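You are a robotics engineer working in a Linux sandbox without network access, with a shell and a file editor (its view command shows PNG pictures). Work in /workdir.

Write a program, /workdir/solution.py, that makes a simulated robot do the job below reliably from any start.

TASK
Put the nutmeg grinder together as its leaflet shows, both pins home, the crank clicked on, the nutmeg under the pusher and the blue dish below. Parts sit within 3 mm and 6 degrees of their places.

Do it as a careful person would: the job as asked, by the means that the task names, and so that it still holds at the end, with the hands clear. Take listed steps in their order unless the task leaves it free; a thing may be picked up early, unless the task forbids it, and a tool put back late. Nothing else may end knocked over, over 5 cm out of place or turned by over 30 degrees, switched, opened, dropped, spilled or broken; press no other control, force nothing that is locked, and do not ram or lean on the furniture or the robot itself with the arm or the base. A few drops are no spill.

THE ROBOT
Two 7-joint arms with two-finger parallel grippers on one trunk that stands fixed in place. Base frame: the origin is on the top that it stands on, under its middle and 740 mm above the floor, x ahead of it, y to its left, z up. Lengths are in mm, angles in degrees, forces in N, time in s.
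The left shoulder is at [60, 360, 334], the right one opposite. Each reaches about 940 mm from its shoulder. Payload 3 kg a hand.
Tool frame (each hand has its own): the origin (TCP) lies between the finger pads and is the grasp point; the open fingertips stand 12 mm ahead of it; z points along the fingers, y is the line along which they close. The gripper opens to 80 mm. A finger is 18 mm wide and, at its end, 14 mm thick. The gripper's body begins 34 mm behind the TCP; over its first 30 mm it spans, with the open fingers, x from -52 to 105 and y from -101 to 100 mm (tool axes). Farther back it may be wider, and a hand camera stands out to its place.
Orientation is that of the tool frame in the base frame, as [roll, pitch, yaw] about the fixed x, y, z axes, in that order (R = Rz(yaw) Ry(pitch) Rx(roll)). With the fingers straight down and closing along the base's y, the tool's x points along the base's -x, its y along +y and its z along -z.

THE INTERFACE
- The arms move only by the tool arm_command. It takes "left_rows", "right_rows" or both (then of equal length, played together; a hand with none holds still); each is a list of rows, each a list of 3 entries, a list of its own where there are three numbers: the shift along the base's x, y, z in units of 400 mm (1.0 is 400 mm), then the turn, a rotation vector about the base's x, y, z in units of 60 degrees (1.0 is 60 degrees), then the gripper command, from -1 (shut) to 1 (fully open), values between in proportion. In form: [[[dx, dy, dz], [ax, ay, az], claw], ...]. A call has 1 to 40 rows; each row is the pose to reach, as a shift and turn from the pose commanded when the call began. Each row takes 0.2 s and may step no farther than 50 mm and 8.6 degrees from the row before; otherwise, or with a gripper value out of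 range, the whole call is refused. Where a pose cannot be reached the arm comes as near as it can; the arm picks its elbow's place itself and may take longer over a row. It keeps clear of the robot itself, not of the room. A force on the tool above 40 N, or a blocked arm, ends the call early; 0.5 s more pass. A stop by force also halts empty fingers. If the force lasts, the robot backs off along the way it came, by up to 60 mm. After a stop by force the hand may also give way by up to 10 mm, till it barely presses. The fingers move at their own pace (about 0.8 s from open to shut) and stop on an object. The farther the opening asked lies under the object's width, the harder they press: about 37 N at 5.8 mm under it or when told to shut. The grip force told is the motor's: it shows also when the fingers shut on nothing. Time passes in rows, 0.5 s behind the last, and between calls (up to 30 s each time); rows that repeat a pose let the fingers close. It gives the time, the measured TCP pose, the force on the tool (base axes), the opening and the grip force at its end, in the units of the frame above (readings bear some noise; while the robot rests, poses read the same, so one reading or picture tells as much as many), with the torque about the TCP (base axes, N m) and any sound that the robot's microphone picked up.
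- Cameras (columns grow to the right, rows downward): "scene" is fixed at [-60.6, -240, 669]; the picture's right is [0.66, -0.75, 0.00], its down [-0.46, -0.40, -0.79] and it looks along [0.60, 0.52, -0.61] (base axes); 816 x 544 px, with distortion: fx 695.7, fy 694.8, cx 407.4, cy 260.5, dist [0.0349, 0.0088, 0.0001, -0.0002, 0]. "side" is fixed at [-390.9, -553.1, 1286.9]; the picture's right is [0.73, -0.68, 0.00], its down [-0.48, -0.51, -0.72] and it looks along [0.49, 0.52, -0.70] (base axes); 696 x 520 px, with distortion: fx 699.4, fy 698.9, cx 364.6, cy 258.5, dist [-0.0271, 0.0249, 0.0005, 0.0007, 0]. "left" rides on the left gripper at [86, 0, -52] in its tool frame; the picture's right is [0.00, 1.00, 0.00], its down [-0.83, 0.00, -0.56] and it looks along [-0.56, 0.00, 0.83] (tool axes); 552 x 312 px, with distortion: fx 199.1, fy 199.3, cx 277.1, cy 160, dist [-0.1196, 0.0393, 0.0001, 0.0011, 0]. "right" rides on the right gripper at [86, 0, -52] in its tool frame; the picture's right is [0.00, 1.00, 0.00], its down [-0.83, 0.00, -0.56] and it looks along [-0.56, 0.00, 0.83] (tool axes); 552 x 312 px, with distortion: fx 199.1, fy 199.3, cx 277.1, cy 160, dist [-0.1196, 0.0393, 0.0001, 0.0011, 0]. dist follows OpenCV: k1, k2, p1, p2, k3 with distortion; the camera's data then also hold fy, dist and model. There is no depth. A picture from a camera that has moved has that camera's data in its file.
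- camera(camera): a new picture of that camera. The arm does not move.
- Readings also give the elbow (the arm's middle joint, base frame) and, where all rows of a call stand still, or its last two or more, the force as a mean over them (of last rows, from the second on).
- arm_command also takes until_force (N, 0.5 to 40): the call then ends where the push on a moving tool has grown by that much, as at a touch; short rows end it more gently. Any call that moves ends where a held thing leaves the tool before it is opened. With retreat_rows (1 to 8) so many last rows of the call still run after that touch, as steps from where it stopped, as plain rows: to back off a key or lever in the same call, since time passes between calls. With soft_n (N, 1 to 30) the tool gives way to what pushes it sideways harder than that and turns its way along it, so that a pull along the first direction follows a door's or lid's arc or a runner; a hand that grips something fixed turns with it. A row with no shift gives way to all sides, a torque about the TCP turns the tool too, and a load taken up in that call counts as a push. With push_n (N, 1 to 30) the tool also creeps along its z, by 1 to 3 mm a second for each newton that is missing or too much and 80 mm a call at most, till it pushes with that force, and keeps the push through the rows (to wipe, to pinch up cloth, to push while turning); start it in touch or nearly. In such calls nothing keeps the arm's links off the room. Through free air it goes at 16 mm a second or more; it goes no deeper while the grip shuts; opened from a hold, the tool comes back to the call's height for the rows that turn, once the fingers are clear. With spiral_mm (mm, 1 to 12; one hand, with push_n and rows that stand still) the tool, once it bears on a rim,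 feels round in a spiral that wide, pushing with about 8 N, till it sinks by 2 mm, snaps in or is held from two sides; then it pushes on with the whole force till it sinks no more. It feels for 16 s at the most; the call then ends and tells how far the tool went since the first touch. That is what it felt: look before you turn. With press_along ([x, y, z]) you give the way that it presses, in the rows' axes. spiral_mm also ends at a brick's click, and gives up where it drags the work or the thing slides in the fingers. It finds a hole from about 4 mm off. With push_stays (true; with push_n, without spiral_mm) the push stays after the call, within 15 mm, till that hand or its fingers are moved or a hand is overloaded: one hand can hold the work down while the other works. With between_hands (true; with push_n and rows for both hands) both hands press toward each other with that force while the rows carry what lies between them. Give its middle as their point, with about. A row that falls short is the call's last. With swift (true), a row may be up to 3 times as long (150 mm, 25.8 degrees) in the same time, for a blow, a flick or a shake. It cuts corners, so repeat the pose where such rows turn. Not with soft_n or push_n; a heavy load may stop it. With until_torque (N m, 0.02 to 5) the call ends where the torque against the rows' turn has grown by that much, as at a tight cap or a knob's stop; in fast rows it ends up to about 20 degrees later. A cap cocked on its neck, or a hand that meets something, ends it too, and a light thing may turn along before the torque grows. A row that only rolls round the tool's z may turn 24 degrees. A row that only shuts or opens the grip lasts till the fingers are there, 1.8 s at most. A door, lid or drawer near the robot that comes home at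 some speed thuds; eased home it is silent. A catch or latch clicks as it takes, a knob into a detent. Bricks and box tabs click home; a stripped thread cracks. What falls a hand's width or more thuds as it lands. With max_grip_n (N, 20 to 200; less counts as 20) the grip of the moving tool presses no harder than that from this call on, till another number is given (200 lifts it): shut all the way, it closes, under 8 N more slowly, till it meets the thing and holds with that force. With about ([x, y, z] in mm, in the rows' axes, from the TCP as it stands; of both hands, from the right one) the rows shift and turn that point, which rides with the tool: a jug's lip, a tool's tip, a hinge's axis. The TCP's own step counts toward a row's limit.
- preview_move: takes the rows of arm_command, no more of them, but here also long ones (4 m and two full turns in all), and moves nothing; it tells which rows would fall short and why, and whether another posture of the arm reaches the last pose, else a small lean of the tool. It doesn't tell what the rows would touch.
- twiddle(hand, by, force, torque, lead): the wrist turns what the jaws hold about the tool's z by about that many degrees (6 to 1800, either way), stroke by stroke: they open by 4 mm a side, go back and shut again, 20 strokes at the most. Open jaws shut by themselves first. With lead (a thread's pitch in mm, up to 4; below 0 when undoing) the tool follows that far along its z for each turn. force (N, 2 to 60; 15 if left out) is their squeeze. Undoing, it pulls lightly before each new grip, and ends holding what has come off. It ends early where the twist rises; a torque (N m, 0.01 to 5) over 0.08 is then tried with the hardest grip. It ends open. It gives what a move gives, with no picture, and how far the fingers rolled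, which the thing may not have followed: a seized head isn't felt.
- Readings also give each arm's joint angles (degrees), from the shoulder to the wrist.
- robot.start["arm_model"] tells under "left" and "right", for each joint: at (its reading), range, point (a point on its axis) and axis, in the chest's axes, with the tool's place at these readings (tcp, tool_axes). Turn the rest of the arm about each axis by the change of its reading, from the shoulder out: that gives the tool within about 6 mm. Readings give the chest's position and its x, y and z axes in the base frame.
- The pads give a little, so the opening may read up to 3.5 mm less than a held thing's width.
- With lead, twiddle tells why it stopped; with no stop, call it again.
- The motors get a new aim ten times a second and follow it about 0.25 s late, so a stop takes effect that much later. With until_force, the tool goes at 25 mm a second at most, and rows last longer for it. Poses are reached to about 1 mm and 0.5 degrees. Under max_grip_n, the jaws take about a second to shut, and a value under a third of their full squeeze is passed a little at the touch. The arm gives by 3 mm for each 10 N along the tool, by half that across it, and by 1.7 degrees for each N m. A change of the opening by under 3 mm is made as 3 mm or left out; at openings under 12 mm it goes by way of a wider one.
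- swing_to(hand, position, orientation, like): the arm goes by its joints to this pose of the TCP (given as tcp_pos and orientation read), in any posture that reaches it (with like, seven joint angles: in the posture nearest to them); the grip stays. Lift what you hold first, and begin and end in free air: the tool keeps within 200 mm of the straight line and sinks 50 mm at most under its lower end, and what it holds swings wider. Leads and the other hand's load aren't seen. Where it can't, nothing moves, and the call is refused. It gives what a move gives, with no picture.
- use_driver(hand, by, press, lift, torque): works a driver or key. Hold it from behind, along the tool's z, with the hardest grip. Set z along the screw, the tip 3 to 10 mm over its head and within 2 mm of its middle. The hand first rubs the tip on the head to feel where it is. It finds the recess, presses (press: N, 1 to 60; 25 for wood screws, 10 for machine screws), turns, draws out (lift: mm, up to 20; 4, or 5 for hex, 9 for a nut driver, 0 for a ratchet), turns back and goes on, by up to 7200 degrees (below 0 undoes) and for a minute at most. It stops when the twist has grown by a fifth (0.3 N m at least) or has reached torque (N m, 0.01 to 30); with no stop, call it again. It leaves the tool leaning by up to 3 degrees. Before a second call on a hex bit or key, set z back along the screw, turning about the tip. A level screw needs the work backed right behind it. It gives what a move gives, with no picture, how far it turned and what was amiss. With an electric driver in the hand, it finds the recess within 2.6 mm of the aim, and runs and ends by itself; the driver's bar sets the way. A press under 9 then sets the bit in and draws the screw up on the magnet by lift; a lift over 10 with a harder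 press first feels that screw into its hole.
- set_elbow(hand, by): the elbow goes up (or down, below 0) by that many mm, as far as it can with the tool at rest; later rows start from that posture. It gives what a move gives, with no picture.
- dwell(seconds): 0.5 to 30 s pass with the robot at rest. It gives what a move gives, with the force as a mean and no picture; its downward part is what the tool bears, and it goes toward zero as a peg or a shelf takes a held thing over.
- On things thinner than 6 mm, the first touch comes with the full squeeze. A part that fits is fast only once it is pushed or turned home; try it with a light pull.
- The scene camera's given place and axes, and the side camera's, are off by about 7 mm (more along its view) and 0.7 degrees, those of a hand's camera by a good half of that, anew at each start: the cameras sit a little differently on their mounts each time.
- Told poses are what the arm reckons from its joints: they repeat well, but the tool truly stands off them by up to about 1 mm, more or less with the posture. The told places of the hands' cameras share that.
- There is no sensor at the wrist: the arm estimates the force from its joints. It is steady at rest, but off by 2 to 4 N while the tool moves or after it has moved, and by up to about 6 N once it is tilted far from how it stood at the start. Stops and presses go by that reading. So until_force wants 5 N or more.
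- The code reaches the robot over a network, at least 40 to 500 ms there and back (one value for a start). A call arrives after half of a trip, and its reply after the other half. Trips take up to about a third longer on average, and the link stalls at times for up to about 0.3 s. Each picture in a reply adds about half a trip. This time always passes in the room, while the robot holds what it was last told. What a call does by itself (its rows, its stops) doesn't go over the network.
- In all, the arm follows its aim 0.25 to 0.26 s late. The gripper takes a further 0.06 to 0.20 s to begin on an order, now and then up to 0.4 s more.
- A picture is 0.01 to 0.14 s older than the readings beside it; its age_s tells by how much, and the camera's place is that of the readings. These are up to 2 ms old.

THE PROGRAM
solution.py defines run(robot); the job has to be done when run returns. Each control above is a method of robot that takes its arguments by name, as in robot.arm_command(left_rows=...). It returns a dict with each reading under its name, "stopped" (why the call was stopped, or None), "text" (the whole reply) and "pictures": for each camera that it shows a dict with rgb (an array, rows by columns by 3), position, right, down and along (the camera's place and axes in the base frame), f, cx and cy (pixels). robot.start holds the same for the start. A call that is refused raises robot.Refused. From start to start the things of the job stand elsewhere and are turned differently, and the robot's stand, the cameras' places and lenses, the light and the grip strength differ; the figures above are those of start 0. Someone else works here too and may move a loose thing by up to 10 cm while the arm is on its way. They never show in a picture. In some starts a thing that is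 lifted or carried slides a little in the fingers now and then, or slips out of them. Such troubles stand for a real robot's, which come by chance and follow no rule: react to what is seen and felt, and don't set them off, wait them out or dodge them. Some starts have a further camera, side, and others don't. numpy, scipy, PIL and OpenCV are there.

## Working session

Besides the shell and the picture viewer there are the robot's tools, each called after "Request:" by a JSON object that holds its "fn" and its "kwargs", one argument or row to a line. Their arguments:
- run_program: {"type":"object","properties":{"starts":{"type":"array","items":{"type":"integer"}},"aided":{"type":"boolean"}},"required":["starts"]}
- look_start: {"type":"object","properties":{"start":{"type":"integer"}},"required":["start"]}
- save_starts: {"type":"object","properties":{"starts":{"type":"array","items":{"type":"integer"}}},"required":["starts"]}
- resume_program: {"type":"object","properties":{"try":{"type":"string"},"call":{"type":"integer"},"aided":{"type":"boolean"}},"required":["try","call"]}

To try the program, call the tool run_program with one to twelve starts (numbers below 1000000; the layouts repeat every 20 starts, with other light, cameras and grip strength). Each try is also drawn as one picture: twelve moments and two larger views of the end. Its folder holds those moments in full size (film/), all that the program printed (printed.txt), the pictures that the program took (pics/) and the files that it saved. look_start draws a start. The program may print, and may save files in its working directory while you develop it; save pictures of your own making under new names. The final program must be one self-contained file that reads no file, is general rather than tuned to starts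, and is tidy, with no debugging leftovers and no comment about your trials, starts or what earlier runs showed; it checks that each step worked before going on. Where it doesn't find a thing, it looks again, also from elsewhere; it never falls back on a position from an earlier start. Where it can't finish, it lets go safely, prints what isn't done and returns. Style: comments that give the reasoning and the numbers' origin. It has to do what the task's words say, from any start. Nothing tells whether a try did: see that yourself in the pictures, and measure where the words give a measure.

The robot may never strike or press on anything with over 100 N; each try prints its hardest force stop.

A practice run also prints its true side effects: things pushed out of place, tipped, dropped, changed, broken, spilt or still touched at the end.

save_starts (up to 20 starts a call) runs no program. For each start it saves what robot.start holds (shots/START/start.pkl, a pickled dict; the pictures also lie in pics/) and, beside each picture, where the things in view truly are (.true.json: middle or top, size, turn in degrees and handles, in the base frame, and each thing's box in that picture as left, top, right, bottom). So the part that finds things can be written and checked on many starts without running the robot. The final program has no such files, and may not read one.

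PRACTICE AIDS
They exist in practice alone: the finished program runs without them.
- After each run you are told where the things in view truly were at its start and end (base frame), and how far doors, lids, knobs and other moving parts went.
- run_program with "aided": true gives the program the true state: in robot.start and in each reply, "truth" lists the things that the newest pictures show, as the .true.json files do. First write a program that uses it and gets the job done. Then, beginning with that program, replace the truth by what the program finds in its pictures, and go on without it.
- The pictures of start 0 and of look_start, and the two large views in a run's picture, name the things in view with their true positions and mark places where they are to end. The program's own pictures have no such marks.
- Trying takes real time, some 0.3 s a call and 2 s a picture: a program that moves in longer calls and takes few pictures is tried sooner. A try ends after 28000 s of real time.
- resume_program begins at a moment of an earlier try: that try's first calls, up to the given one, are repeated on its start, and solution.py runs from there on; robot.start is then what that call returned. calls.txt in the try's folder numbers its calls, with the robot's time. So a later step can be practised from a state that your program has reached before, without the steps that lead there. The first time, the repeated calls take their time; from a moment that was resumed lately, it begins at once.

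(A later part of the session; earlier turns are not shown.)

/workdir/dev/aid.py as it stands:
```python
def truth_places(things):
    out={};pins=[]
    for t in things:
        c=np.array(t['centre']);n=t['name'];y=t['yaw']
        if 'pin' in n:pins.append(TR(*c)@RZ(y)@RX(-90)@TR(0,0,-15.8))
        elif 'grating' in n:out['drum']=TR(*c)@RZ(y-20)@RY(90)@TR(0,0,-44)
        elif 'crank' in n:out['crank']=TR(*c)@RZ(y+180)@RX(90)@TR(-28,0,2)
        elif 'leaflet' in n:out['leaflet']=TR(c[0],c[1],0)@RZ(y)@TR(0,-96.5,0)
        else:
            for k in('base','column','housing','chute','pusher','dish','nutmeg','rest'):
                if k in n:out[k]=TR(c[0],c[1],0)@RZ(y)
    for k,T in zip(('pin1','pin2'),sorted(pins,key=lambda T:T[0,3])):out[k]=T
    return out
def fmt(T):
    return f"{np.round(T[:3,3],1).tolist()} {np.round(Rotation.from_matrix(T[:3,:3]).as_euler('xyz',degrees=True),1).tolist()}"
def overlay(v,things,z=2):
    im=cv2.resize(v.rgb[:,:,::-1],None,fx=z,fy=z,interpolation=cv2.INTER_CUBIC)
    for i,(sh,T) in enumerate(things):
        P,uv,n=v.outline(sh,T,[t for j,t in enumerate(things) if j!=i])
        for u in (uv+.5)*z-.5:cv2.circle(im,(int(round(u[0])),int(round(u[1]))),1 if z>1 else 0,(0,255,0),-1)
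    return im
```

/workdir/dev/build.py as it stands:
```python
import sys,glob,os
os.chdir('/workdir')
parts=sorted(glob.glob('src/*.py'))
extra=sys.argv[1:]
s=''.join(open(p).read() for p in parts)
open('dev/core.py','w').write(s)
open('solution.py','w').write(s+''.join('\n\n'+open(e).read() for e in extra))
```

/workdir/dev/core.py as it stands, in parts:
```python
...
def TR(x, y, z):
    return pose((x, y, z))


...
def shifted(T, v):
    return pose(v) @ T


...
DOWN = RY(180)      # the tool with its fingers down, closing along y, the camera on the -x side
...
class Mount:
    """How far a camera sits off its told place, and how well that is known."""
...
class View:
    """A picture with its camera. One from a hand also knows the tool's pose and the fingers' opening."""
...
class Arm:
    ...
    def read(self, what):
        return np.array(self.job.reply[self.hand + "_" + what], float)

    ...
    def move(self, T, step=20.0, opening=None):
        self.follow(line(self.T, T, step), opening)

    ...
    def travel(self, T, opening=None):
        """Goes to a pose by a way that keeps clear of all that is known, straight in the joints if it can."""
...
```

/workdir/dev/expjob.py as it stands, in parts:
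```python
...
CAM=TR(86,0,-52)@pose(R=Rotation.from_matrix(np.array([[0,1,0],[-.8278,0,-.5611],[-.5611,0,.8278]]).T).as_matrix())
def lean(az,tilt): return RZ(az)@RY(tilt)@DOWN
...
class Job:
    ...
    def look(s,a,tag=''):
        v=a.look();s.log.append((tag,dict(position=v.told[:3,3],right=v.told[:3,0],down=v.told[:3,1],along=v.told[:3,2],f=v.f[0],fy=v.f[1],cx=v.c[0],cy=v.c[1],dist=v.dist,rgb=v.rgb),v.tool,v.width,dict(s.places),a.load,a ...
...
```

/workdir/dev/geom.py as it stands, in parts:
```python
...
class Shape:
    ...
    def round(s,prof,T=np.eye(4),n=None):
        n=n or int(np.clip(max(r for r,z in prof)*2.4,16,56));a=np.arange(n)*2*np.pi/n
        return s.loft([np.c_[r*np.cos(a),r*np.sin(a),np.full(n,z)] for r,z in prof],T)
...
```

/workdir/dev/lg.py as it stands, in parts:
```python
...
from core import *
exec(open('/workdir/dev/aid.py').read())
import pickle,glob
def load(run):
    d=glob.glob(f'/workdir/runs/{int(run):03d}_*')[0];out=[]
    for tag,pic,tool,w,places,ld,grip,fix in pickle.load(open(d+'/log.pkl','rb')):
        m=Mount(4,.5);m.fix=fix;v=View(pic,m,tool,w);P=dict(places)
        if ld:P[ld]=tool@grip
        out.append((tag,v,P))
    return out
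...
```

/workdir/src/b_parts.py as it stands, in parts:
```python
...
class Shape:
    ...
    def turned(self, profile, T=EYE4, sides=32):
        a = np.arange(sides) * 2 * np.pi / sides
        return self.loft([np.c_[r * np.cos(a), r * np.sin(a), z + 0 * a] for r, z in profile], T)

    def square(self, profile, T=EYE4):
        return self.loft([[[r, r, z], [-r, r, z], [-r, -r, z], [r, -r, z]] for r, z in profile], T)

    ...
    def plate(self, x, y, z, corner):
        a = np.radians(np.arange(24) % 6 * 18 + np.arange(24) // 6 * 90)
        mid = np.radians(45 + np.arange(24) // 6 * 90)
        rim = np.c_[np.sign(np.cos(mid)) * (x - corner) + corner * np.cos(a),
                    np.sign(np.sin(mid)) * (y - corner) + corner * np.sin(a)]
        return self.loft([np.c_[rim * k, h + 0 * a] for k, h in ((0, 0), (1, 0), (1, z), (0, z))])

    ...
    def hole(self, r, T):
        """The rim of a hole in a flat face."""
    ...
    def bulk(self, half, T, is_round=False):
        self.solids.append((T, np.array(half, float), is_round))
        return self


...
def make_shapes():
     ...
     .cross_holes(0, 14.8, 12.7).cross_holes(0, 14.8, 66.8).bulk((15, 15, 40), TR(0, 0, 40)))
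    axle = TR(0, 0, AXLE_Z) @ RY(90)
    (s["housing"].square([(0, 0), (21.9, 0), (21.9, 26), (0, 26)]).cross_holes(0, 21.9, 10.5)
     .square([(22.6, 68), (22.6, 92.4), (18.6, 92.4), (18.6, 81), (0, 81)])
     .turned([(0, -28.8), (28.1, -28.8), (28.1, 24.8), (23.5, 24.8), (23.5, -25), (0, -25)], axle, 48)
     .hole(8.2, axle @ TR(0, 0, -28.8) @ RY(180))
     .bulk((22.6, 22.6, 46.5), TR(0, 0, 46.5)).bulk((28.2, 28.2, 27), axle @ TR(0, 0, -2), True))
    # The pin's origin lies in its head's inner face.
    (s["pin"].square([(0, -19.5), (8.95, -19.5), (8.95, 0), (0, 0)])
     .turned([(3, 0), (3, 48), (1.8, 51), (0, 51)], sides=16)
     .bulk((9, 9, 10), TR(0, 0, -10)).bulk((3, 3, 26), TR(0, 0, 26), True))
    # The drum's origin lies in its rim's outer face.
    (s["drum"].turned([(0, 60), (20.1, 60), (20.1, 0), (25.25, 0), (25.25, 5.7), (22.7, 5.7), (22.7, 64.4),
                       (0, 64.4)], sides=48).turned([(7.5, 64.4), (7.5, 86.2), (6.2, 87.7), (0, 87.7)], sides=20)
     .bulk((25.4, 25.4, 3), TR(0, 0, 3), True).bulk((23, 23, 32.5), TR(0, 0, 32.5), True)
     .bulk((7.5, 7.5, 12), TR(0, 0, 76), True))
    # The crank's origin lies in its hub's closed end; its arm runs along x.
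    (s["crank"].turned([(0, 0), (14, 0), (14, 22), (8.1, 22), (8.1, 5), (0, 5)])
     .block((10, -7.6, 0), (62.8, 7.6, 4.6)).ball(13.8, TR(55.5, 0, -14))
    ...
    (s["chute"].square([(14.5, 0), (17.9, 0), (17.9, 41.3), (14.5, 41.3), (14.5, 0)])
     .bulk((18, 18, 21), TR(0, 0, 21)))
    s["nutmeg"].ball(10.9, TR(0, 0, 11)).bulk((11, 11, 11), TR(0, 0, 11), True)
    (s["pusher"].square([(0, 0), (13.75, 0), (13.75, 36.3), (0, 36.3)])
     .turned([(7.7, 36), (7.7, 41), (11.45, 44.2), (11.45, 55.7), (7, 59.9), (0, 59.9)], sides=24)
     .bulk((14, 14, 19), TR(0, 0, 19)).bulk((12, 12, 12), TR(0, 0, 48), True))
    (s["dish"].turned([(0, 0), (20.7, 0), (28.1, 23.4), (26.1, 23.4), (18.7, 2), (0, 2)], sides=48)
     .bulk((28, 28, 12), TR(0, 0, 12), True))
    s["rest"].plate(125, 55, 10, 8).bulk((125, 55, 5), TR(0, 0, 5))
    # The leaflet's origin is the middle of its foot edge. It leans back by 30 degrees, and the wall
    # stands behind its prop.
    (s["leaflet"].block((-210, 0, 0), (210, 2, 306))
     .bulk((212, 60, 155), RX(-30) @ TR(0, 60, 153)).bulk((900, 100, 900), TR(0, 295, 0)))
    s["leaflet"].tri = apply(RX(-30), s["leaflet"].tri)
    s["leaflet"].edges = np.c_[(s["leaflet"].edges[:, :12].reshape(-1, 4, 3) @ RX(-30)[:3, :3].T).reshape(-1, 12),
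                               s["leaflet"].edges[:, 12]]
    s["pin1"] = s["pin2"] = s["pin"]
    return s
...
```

View /workdir/pics/a.png

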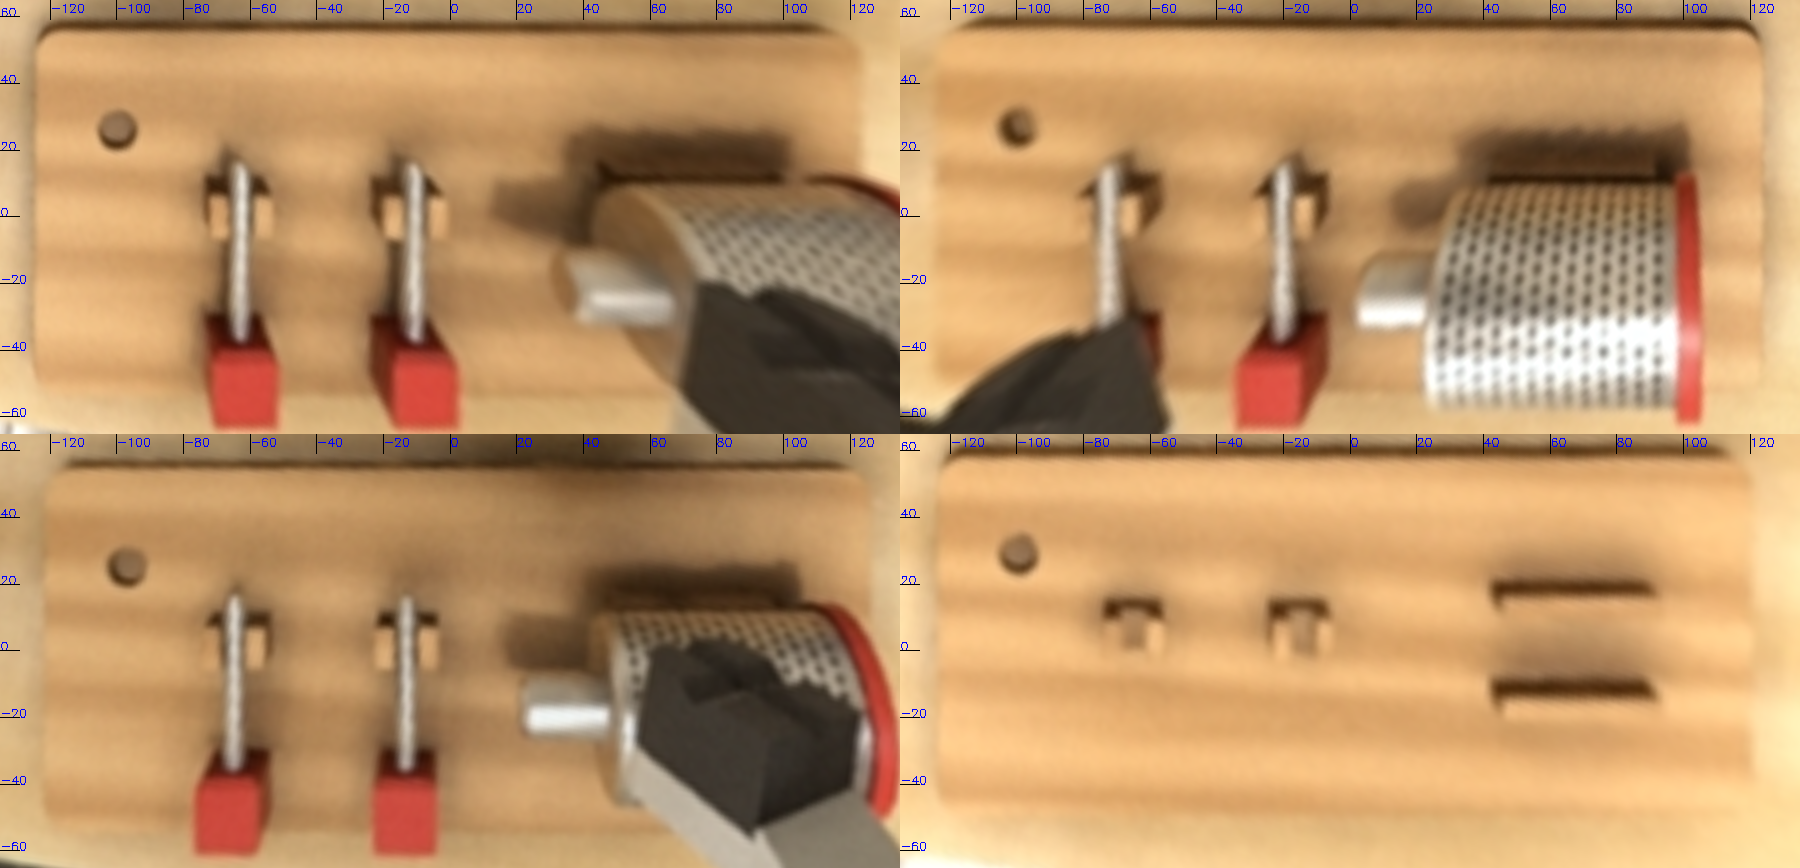

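```bash
cd /workdir; python3 - <<'E'
s=open('src/b_parts.py').read()
s=s.replace("""    (s["pin"].square([(0, -19.5), (8.95, -19.5), (8.95, 0), (0, 0)])
     .turned([(3, 0), (3, 48), (1.8, 51), (0, 51)], sides=16)
     .bulk((9, 9, 10), TR(0, 0, -10)).bulk((3, 3, 26), TR(0, 0, 26), True))""","""    (s["pin"].square([(0, -21.5), (8.95, -21.5), (8.95, -0.5), (0, -0.5)])
     .turned([(3, -0.5), (3, 46), (1.8, 49), (0, 49)], sides=16)
     .bulk((9, 9, 11), TR(0, 0, -11)).bulk((3, 3, 24.5), TR(0, 0, 24.5), True))""")
s=s.replace("""    s["rest"].plate(125, 55, 10, 8).bulk((125, 55, 5), TR(0, 0, 5))
""","""    # The rest is a board with a hole to hang it by, two forks for the pins and two rails for the drum.
    (s["rest"].plate(124.8, 54.8, 9.6, 10).hole(6, TR(-100, 28, 9.7)).bulk((125, 55, 5), TR(0, 0, 5))
     .bulk((35, 6, 10.5), TR(-40, 5, 10.5)).bulk((25, 18, 10.5), TR(68, 0, 10.5)))
""")
open('src/b_parts.py','w').write(s)
s=open('dev/aid.py').read().replace('-15.8','-13.5');open('dev/aid.py','w').write(s)
E
cat > dev/exp4.py <<'E'
def run(robot):
    j=Job(robot);L=j.L;R=j.R;truth={}
    def note():
        for t in j.reply.get('truth',[]):truth[t['name'],tuple(np.round(t['centre'],-1))]=t
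    note();j.places={}
    try:
        R.travel(TR(460,-260,320)@DOWN)
        L.move(shifted(L.T,[0,-60,max(0,310-L.T[2,3])]))
        for x,y,az in((250,170,-20),(440,150,-90),(620,170,-170),(620,350,-180),(440,350,-110),(260,360,0)):
            T=lean(az,34);T[:3,3]=np.array([x,y,350])-(T@CAM)[:3,3]
            try:L.travel(T)
            except Trouble as e:print(x,y,e);continue
            j.look(L,'survey');note()
    finally:
        pickle.dump(j.log,open('log.pkl','wb'));pickle.dump(list(truth.values()),open('truth.pkl','wb'))
E
python3 dev/build.py dev/aid.py dev/expjob.py dev/exp4.py
```

```text
(no output)
```

Request:
{"fn": "run_program", "kwargs": {
  "starts": [11,1],
  "aided": true
}}

```text
start 11: the program ran to its end; ended at 30 s after 15 calls; force stops 0; side effects: none; picture: runs/023_start11/film.png
truly, at the start (base frame, mm): iron grinder base middle [369.0, 245.0, 20.0], turned -25.0 degrees; square column middle [190.0, 165.0, 40.0], turned 31.0 degrees; lock pin middle [418.0, 67.0, 19.0], turned 0.0 degrees; grinder housing middle [216.0, 292.0, 47.0], turned 39.0 degrees; lock pin middle [468.0, 67.0, 19.0], turned 0.0 degrees; grating drum middle [543.0, 82.0, 39.0], turned -160.0 degrees; feed chute middle [583.0, 311.0, 21.0], turned 24.0 degrees; round nutmeg middle [668.0, 122.0, 11.0], turned -106.0 degrees; wooden pusher middle [583.0, 235.0, 30.0], turned 119.0 degrees; blue catch dish middle [656.0, 56.0, 12.0], turned -177.0 degrees; red grinder crank middle [260.0, 83.0, 14.0], turned -82.0 degrees; grinder leaflet middle [460.0, 464.0, 133.0], turned 2.0 degrees; drum rest middle [483.0, 82.0, 11.0], turned 0.0 degrees
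truly, at the end (base frame, mm): iron grinder base middle [369.0, 245.0, 20.0], turned -25.0 degrees; square column middle [190.0, 165.0, 40.0], turned 31.0 degrees; lock pin middle [418.0, 67.0, 19.0], turned 0.0 degrees; grinder housing middle [216.0, 292.0, 47.0], turned 39.0 degrees; lock pin middle [468.0, 67.0, 19.0], turned 0.0 degrees; grating drum middle [543.0, 82.0, 39.0], turned -160.0 degrees; feed chute middle [583.0, 311.0, 21.0], turned 24.0 degrees; round nutmeg middle [668.0, 122.0, 11.0], turned -106.0 degrees; wooden pusher middle [583.0, 235.0, 30.0], turned 119.0 degrees; blue catch dish middle [656.0, 56.0, 12.0], turned -177.0 degrees; red grinder crank middle [260.0, 83.0, 14.0], turned -82.0 degrees; grinder leaflet middle [460.0, 464.0, 133.0], turned 2.0 degrees; drum rest middle [483.0, 82.0, 11.0], turned 0.0 degrees

start 1: the program ran to its end; ended at 30 s after 15 calls; force stops 0; side effects: none; picture: runs/023_start1/film.png
truly, at the start (base frame, mm): iron grinder base middle [433.0, 438.0, 20.0], turned -90.0 degrees; square column middle [195.0, 451.0, 40.0], turned -121.0 degrees; lock pin middle [418.0, 267.0, 19.0], turned 0.0 degrees; grinder housing middle [280.0, 418.0, 47.0], turned -80.0 degrees; lock pin middle [468.0, 267.0, 19.0], turned 0.0 degrees; grating drum middle [543.0, 282.0, 39.0], turned -160.0 degrees; feed chute middle [583.0, 497.0, 21.0], turned 6.0 degrees; round nutmeg middle [337.0, 228.0, 11.0], turned -141.0 degrees; wooden pusher middle [563.0, 383.0, 30.0], turned 100.0 degrees; blue catch dish middle [640.0, 418.0, 12.0], turned -56.0 degrees; red grinder crank middle [272.0, 296.0, 14.0], turned -89.0 degrees; grinder leaflet middle [396.0, 647.0, 133.0], turned -2.0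 degrees; drum rest middle [483.0, 282.0, 11.0], turned 0.0 degrees
truly, at the end (base frame, mm): iron grinder base middle [433.0, 438.0, 20.0], turned -90.0 degrees; square column middle [195.0, 451.0, 40.0], turned -121.0 degrees; lock pin middle [418.0, 267.0, 19.0], turned 0.0 degrees; grinder housing middle [280.0, 418.0, 47.0], turned -80.0 degrees; lock pin middle [468.0, 267.0, 19.0], turned 0.0 degrees; grating drum middle [543.0, 282.0, 39.0], turned -160.0 degrees; feed chute middle [583.0, 497.0, 21.0], turned 6.0 degrees; round nutmeg middle [337.0, 228.0, 11.0], turned -141.0 degrees; wooden pusher middle [563.0, 383.0, 30.0], turned 100.0 degrees; blue catch dish middle [640.0, 418.0, 12.0], turned -56.0 degrees; red grinder crank middle [272.0, 296.0, 14.0], turned -89.0 degrees; drum rest middle [483.0, 282.0, 11.0], turned 0.0 degrees; grinder leaflet middle [396.0, 647.0, 133.0], turned -2.0 degrees
```

```bash
cd /workdir; cat > dev/sv.py <<'E'
import sys;sys.path.insert(0,'/workdir/dev')
from core import *
exec(open('/workdir/dev/aid.py').read())
import pickle,glob
def survey(d):
    m=Mount(4,.5);L=pickle.load(open(d+'/log.pkl','rb'))
    T=pickle.load(open(d+'/truth.pkl','rb'));T=[t for t in T if t['centre'][0]>100]
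    return [View(l[1],m,l[2],l[3]) for l in L],truth_places(T)
if __name__=='__main__':
    V,P=survey(sys.argv[1]);ims=[cv2.resize(v.rgb[:,:,::-1],None,fx=1.2,fy=1.2,interpolation=cv2.INTER_CUBIC) for v in V]
    cv2.imwrite('/workdir/pics/a.png',np.vstack([np.hstack(ims[k:k+3]) for k in range(0,len(ims),3)]))
E
python3 dev/sv.py runs/023_start11
```

```text
(no output)
```

View /workdir/pics/a.png

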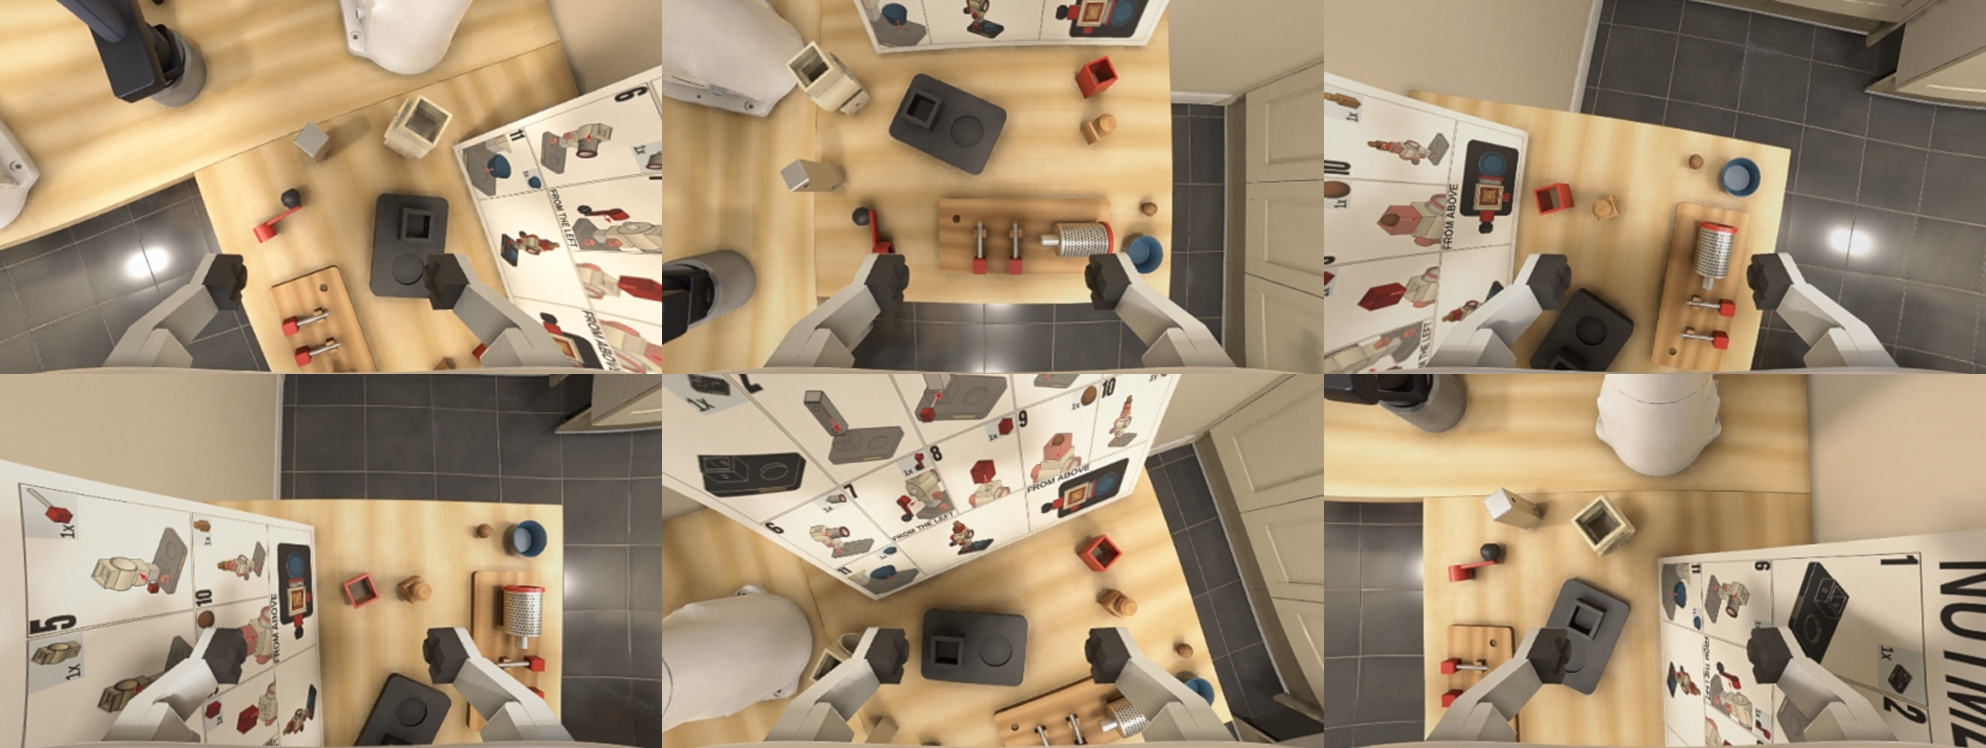

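Request:
{"fn": "run_program", "kwargs": {
  "starts": [0,2,3,4,5,6,7,8,9],
  "aided": true
}}

```text
start 0: the program ran to its end; ended at 28 s after 15 calls; force stops 0; side effects: none; picture: runs/024_start0/film.png
truly, at the start (base frame, mm): iron grinder base middle [438.0, 352.0, 20.0], turned 0.0 degrees; square column middle [305.0, 348.0, 40.0], turned 3.0 degrees; lock pin middle [385.0, 148.0, 19.0], turned 11.0 degrees; grinder housing middle [184.0, 179.0, 47.0], turned -108.0 degrees; lock pin middle [434.0, 157.0, 19.0], turned 11.0 degrees; grating drum middle [505.0, 185.0, 39.0], turned -149.0 degrees; feed chute middle [656.0, 302.0, 21.0], turned 90.0 degrees; round nutmeg middle [228.0, 291.0, 11.0], turned 177.0 degrees; wooden pusher middle [355.0, 443.0, 30.0], turned 177.0 degrees; blue catch dish middle [568.0, 309.0, 12.0], turned -136.0 degrees; red grinder crank middle [265.0, 178.0, 14.0], turned -90.0 degrees; grinder leaflet middle [452.0, 581.0, 133.0], turned 0.0 degrees; drum rest middle [446.0, 174.0, 11.0], turned 11.0 degrees
truly, at the end (base frame, mm): iron grinder base middle [438.0, 352.0, 20.0], turned 0.0 degrees; square column middle [305.0, 348.0, 40.0], turned 3.0 degrees; lock pin middle [385.0, 148.0, 19.0], turned 11.0 degrees; grinder housing middle [184.0, 179.0, 47.0], turned -108.0 degrees; lock pin middle [434.0, 157.0, 19.0], turned 11.0 degrees; grating drum middle [505.0, 185.0, 39.0], turned -149.0 degrees; feed chute middle [656.0, 302.0, 21.0], turned 90.0 degrees; round nutmeg middle [228.0, 291.0, 11.0], turned 177.0 degrees; wooden pusher middle [355.0, 443.0, 30.0], turned 177.0 degrees; blue catch dish middle [568.0, 309.0, 12.0], turned -136.0 degrees; red grinder crank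 middle [265.0, 178.0, 14.0], turned -90.0 degrees; grinder leaflet middle [452.0, 581.0, 133.0], turned 0.0 degrees; drum rest middle [446.0, 174.0, 11.0], turned 11.0 degrees

start 2: the program ran to its end; ended at 28 s after 15 calls; force stops 0; side effects: none; picture: runs/024_start2/film.png
truly, at the start (base frame, mm): iron grinder base middle [365.0, 346.0, 20.0], turned 139.0 degrees; square column middle [198.0, 375.0, 40.0], turned -179.0 degrees; lock pin middle [412.0, 158.0, 19.0], turned 2.0 degrees; grinder housing middle [173.0, 231.0, 47.0], turned -96.0 degrees; lock pin middle [462.0, 159.0, 19.0], turned 2.0 degrees; grating drum middle [537.0, 176.0, 39.0], turned -158.0 degrees; feed chute middle [638.0, 117.0, 21.0], turned -89.0 degrees; round nutmeg middle [170.0, 134.0, 11.0], turned 114.0 degrees; wooden pusher middle [689.0, 405.0, 30.0], turned -67.0 degrees; blue catch dish middle [618.0, 364.0, 12.0], turned -168.0 degrees; red grinder crank middle [263.0, 152.0, 14.0], turned -89.0 degrees; grinder leaflet middle [452.0, 560.0, 133.0], turned 0.0 degrees; drum rest middle [477.0, 174.0, 11.0], turned 2.0 degrees
truly, at the end (base frame, mm): iron grinder base middle [365.0, 346.0, 20.0], turned 139.0 degrees; square column middle [198.0, 375.0, 40.0], turned -179.0 degrees; lock pin middle [412.0, 158.0, 19.0], turned 2.0 degrees; grinder housing middle [173.0, 231.0, 47.0], turned -96.0 degrees; lock pin middle [462.0, 159.0, 19.0], turned 2.0 degrees; grating drum middle [537.0, 176.0, 39.0], turned -158.0 degrees; feed chute middle [638.0, 117.0, 21.0], turned -89.0 degrees; round nutmeg middle [170.0, 134.0, 11.0], turned 114.0 degrees; wooden pusher middle [689.0, 405.0, 30.0], turned -67.0 degrees; blue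 catch dish middle [618.0, 364.0, 12.0], turned -168.0 degrees; red grinder crank middle [263.0, 152.0, 14.0], turned -89.0 degrees; grinder leaflet middle [452.0, 560.0, 133.0], turned 0.0 degrees; drum rest middle [477.0, 174.0, 11.0], turned 2.0 degrees

start 3: the program ran to its end; ended at 28 s after 15 calls; force stops 0; side effects: none; picture: runs/024_start3/film.png
truly, at the start (base frame, mm): iron grinder base middle [380.0, 453.0, 20.0], turned 88.0 degrees; square column middle [250.0, 443.0, 40.0], turned 125.0 degrees; lock pin middle [398.0, 257.0, 19.0], turned 3.0 degrees; grinder housing middle [174.0, 522.0, 47.0], turned -99.0 degrees; lock pin middle [447.0, 259.0, 19.0], turned 3.0 degrees; grating drum middle [522.0, 277.0, 39.0], turned -157.0 degrees; feed chute middle [666.0, 389.0, 21.0], turned 123.0 degrees; round nutmeg middle [635.0, 249.0, 11.0], turned 8.0 degrees; wooden pusher middle [617.0, 483.0, 30.0], turned -121.0 degrees; blue catch dish middle [513.0, 400.0, 12.0], turned -55.0 degrees; red grinder crank middle [265.0, 322.0, 14.0], turned -111.0 degrees; grinder leaflet middle [473.0, 670.0, 133.0], turned 4.0 degrees; drum rest middle [462.0, 274.0, 11.0], turned 3.0 degrees
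truly, at the end (base frame, mm): iron grinder base middle [380.0, 453.0, 20.0], turned 88.0 degrees; square column middle [250.0, 443.0, 40.0], turned 125.0 degrees; lock pin middle [398.0, 257.0, 19.0], turned 3.0 degrees; grinder housing middle [174.0, 522.0, 47.0], turned -99.0 degrees; lock pin middle [447.0, 259.0, 19.0], turned 3.0 degrees; grating drum middle [522.0, 277.0, 39.0], turned -157.0 degrees; feed chute middle [666.0, 389.0, 21.0], turned 123.0 degrees; round nutmeg middle [635.0, 249.0, 11.0], turned 8.0 degrees; wooden pusher middle [617.0, 483.0, 30.0], turned -121.0 degrees; blue catch dish middle [513.0, 400.0, 12.0], turned -55.0 degrees; red grinder crank middle [265.0, 322.0, 14.0], turned -111.0 degrees; drum rest middle [462.0, 274.0, 11.0], turned 3.0 degrees; grinder leaflet middle [473.0, 670.0, 133.0], turned 4.0 degrees

start 4: the program ran to its end; ended at 27 s after 15 calls; force stops 0; side effects: none; picture: runs/024_start4/film.png
truly, at the start (base frame, mm): iron grinder base middle [396.0, 313.0, 20.0], turned -4.0 degrees; square column middle [265.0, 282.0, 40.0], turned 33.0 degrees; lock pin middle [427.0, 154.0, 19.0], turned 1.0 degrees; grinder housing middle [192.0, 266.0, 47.0], turned -170.0 degrees; lock pin middle [477.0, 155.0, 19.0], turned 1.0 degrees; grating drum middle [552.0, 170.0, 39.0], turned -159.0 degrees; feed chute middle [526.0, 295.0, 21.0], turned 55.0 degrees; round nutmeg middle [238.0, 149.0, 11.0], turned 119.0 degrees; wooden pusher middle [598.0, 317.0, 30.0], turned -32.0 degrees; blue catch dish middle [682.0, 348.0, 12.0], turned 124.0 degrees; red grinder crank middle [294.0, 184.0, 14.0], turned -87.0 degrees; drum rest middle [492.0, 169.0, 11.0], turned 1.0 degrees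; grinder leaflet middle [445.0, 554.0, 133.0], turned 0.0 degrees
truly, at the end (base frame, mm): iron grinder base middle [396.0, 313.0, 20.0], turned -4.0 degrees; square column middle [265.0, 282.0, 40.0], turned 33.0 degrees; lock pin middle [427.0, 154.0, 19.0], turned 1.0 degrees; grinder housing middle [192.0, 266.0, 47.0], turned -170.0 degrees; lock pin middle [477.0, 155.0, 19.0], turned 1.0 degrees; grating drum middle [552.0, 170.0, 39.0], turned -159.0 degrees; feed chute middle [526.0, 295.0, 21.0], turned 55.0 degrees; round nutmeg middle [238.0, 149.0, 11.0], turned 119.0 degrees; wooden pusher middle [598.0, 317.0, 30.0], turned -32.0 degrees; blue catch dish middle [682.0, 348.0, 12.0], turned 124.0 degrees; red grinder crank middle [294.0, 184.0, 14.0], turned -87.0 degrees; grinder leaflet middle [445.0, 554.0, 133.0], turned 0.0 degrees; drum rest middle [492.0, 169.0, 11.0], turned 1.0 degrees

start 5: the program ran to its end; ended at 29 s after 16 calls; force stops 0; side effects: none; picture: runs/024_start5/film.png
truly, at the start (base frame, mm): iron grinder base middle [465.0, 355.0, 20.0], turned 2.0 degrees; square column middle [209.0, 343.0, 40.0], turned 177.0 degrees; lock pin middle [382.0, 156.0, 19.0], turned -2.0 degrees; grinder housing middle [313.0, 404.0, 47.0], turned -64.0 degrees; lock pin middle [432.0, 155.0, 19.0], turned -2.0 degrees; grating drum middle [507.0, 167.0, 39.0], turned -161.0 degrees; feed chute middle [325.0, 322.0, 21.0], turned 75.0 degrees; round nutmeg middle [532.0, 270.0, 11.0], turned 108.0 degrees; wooden pusher middle [588.0, 416.0, 30.0], turned -3.0 degrees; blue catch dish middle [625.0, 311.0, 12.0], turned -129.0 degrees; red grinder crank middle [246.0, 227.0, 14.0], turned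 -91.0 degrees; grinder leaflet middle [398.0, 576.0, 133.0], turned 2.0 degrees; drum rest middle [447.0, 169.0, 11.0], turned -2.0 degrees
truly, at the end (base frame, mm): iron grinder base middle [465.0, 355.0, 20.0], turned 2.0 degrees; square column middle [209.0, 343.0, 40.0], turned 177.0 degrees; lock pin middle [382.0, 156.0, 19.0], turned -2.0 degrees; grinder housing middle [313.0, 404.0, 47.0], turned -64.0 degrees; lock pin middle [432.0, 155.0, 19.0], turned -2.0 degrees; grating drum middle [507.0, 167.0, 39.0], turned -161.0 degrees; feed chute middle [325.0, 322.0, 21.0], turned 75.0 degrees; round nutmeg middle [532.0, 270.0, 11.0], turned 108.0 degrees; wooden pusher middle [588.0, 416.0, 30.0], turned -3.0 degrees; blue catch dish middle [625.0, 311.0, 12.0], turned -129.0 degrees; red grinder crank middle [246.0, 227.0, 14.0], turned -91.0 degrees; grinder leaflet middle [398.0, 576.0, 133.0], turned 2.0 degrees; drum rest middle [447.0, 169.0, 11.0], turned -2.0 degrees

start 6: the program ran to its end; ended at 35 s after 16 calls; force stops 0; side effects: none; picture: runs/024_start6/film.png
truly, at the start (base frame, mm): iron grinder base middle [380.0, 332.0, 20.0], turned 173.0 degrees; square column middle [199.0, 280.0, 40.0], turned -41.0 degrees; lock pin middle [432.0, 162.0, 19.0], turned -3.0 degrees; grinder housing middle [234.0, 376.0, 47.0], turned 165.0 degrees; lock pin middle [482.0, 159.0, 19.0], turned -3.0 degrees; grating drum middle [558.0, 170.0, 39.0], turned -162.0 degrees; feed chute middle [401.0, 428.0, 21.0], turned 2.0 degrees; round nutmeg middle [215.0, 134.0, 11.0], turned -159.0 degrees; wooden pusher middle [546.0, 439.0, 30.0], turned 162.0 degrees; blue catch dish middle [577.0, 363.0, 12.0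], turned -173.0 degrees; red grinder crank middle [323.0, 151.0, 14.0], turned -101.0 degrees; grinder leaflet middle [468.0, 574.0, 133.0], turned -2.0 degrees; drum rest middle [498.0, 173.0, 11.0], turned -3.0 degrees
truly, at the end (base frame, mm): iron grinder base middle [380.0, 332.0, 20.0], turned 173.0 degrees; square column middle [199.0, 280.0, 40.0], turned -41.0 degrees; lock pin middle [432.0, 162.0, 19.0], turned -3.0 degrees; grinder housing middle [234.0, 376.0, 47.0], turned 165.0 degrees; lock pin middle [482.0, 159.0, 19.0], turned -3.0 degrees; grating drum middle [558.0, 170.0, 39.0], turned -162.0 degrees; feed chute middle [401.0, 428.0, 21.0], turned 2.0 degrees; round nutmeg middle [215.0, 134.0, 11.0], turned -159.0 degrees; wooden pusher middle [546.0, 439.0, 30.0], turned 162.0 degrees; blue catch dish middle [577.0, 363.0, 12.0], turned -173.0 degrees; red grinder crank middle [323.0, 151.0, 14.0], turned -101.0 degrees; grinder leaflet middle [468.0, 574.0, 133.0], turned -2.0 degrees; drum rest middle [498.0, 173.0, 11.0], turned -3.0 degrees

start 7: the program ran to its end; ended at 30 s after 15 calls; force stops 0; side effects: none; picture: runs/024_start7/film.png
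truly, at the start (base frame, mm): iron grinder base middle [425.0, 376.0, 20.0], turned -10.0 degrees; square column middle [271.0, 382.0, 40.0], turned 24.0 degrees; lock pin middle [385.0, 147.0, 19.0], turned -1.0 degrees; grinder housing middle [219.0, 306.0, 47.0], turned -47.0 degrees; lock pin middle [435.0, 146.0, 19.0], turned -1.0 degrees; grating drum middle [510.0, 159.0, 39.0], turned -161.0 degrees; feed chute middle [405.0, 264.0, 21.0], turned 175.0 degrees; round nutmeg middle [330.0, 278.0, 11.0], turned -146.0 degrees; wooden pusher middle [545.0, 280.0, 30.0], turned -38.0 degrees; blue catch dish middle [656.0, 344.0, 12.0], turned 180.0 degrees; red grinder crank middle [243.0, 161.0, 14.0], turned -86.0 degrees; grinder leaflet middle [433.0, 570.0, 133.0], turned 0.0 degrees; drum rest middle [450.0, 160.0, 11.0], turned -1.0 degrees
truly, at the end (base frame, mm): iron grinder base middle [425.0, 376.0, 20.0], turned -10.0 degrees; square column middle [271.0, 382.0, 40.0], turned 24.0 degrees; lock pin middle [385.0, 147.0, 19.0], turned -1.0 degrees; grinder housing middle [219.0, 306.0, 47.0], turned -47.0 degrees; lock pin middle [435.0, 146.0, 19.0], turned -1.0 degrees; grating drum middle [510.0, 159.0, 39.0], turned -161.0 degrees; feed chute middle [405.0, 264.0, 21.0], turned 175.0 degrees; round nutmeg middle [330.0, 278.0, 11.0], turned -146.0 degrees; wooden pusher middle [545.0, 280.0, 30.0], turned -38.0 degrees; blue catch dish middle [656.0, 344.0, 12.0], turned 180.0 degrees; red grinder crank middle [243.0, 161.0, 14.0], turned -86.0 degrees; grinder leaflet middle [433.0, 570.0, 133.0], turned 0.0 degrees; drum rest middle [450.0, 160.0, 11.0], turned -1.0 degrees

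start 8: the program ran to its end; ended at 29 s after 15 calls; force stops 0; side effects: none; picture: runs/024_start8/film.png
truly, at the start (base frame, mm): iron grinder base middle [445.0, 473.0, 20.0], turned -7.0 degrees; square column middle [187.0, 469.0, 40.0], turned -9.0 degrees; lock pin middle [431.0, 242.0, 19.0], turned 1.0 degrees; grinder housing middle [282.0, 468.0, 47.0], turned 119.0 degrees; lock pin middle [481.0, 243.0, 19.0], turned 1.0 degrees; grating drum middle [556.0, 258.0, 39.0], turned -159.0 degrees; feed chute middle [578.0, 431.0, 21.0], turned -79.0 degrees; round nutmeg middle [339.0, 247.0, 11.0], turned 112.0 degrees; wooden pusher middle [600.0, 515.0, 30.0], turned -53.0 degrees; blue catch dish middle [705.0, 342.0, 12.0], turned -61.0 degrees; red grinder crank middle [231.0, 331.0, 14.0], turned -57.0 degrees; grinder leaflet middle [426.0, 673.0, 133.0], turned -3.0 degrees; drum rest middle [496.0, 257.0, 11.0], turned 1.0 degrees
truly, at the end (base frame, mm): iron grinder base middle [445.0, 473.0, 20.0], turned -7.0 degrees; square column middle [187.0, 469.0, 40.0], turned -9.0 degrees; lock pin middle [431.0, 242.0, 19.0], turned 1.0 degrees; grinder housing middle [282.0, 468.0, 47.0], turned 119.0 degrees; lock pin middle [481.0, 243.0, 19.0], turned 1.0 degrees; grating drum middle [556.0, 258.0, 39.0], turned -159.0 degrees; feed chute middle [578.0, 431.0, 21.0], turned -79.0 degrees; round nutmeg middle [339.0, 247.0, 11.0], turned 112.0 degrees; wooden pusher middle [600.0, 515.0, 30.0], turned -53.0 degrees; blue catch dish middle [705.0, 342.0, 12.0], turned -61.0 degrees; red grinder crank middle [231.0, 331.0, 14.0], turned -57.0 degrees; drum rest middle [496.0, 257.0, 11.0], turned 1.0 degrees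; grinder leaflet middle [426.0, 673.0, 133.0], turned -3.0 degrees

start 9: the program ran to its end; ended at 33 s after 15 calls; force stops 0; side effects: none; picture: runs/024_start9/film.png
truly, at the start (base frame, mm): iron grinder base middle [433.0, 300.0, 20.0], turned -170.0 degrees; square column middle [279.0, 239.0, 40.0], turned 159.0 degrees; lock pin middle [389.0, 113.0, 19.0], turned -3.0 degrees; grinder housing middle [191.0, 270.0, 47.0], turned -152.0 degrees; lock pin middle [439.0, 110.0, 19.0], turned -3.0 degrees; grating drum middle [514.0, 119.0, 39.0], turned -163.0 degrees; feed chute middle [642.0, 295.0, 21.0], turned 62.0 degrees; round nutmeg middle [666.0, 127.0, 11.0], turned 178.0 degrees; wooden pusher middle [566.0, 296.0, 30.0], turned -175.0 degrees; blue catch dish middle [672.0, 387.0, 12.0], turned -100.0 degrees; red grinder crank middle [241.0, 89.0, 14.0], turned -86.0 degrees; grinder leaflet middle [399.0, 512.0, 133.0], turned 5.0 degrees; drum rest middle [455.0, 123.0, 11.0], turned -3.0 degrees
truly, at the end (base frame, mm): iron grinder base middle [433.0, 300.0, 20.0], turned -170.0 degrees; square column middle [279.0, 239.0, 40.0], turned 159.0 degrees; lock pin middle [389.0, 113.0, 19.0], turned -3.0 degrees; grinder housing middle [191.0, 270.0, 47.0], turned -152.0 degrees; lock pin middle [439.0, 110.0, 19.0], turned -3.0 degrees; grating drum middle [514.0, 119.0, 39.0], turned -163.0 degrees; feed chute middle [642.0, 295.0, 21.0], turned 62.0 degrees; round nutmeg middle [666.0, 127.0, 11.0], turned 178.0 degrees; wooden pusher middle [566.0, 296.0, 30.0], turned -175.0 degrees; blue catch dish middle [672.0, 387.0, 12.0], turned -100.0 degrees; red grinder crank middle [241.0, 89.0,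 14.0], turned -86.0 degrees; grinder leaflet middle [399.0, 512.0, 133.0], turned 5.0 degrees; drum rest middle [455.0, 123.0, 11.0], turned -3.0 degrees
```

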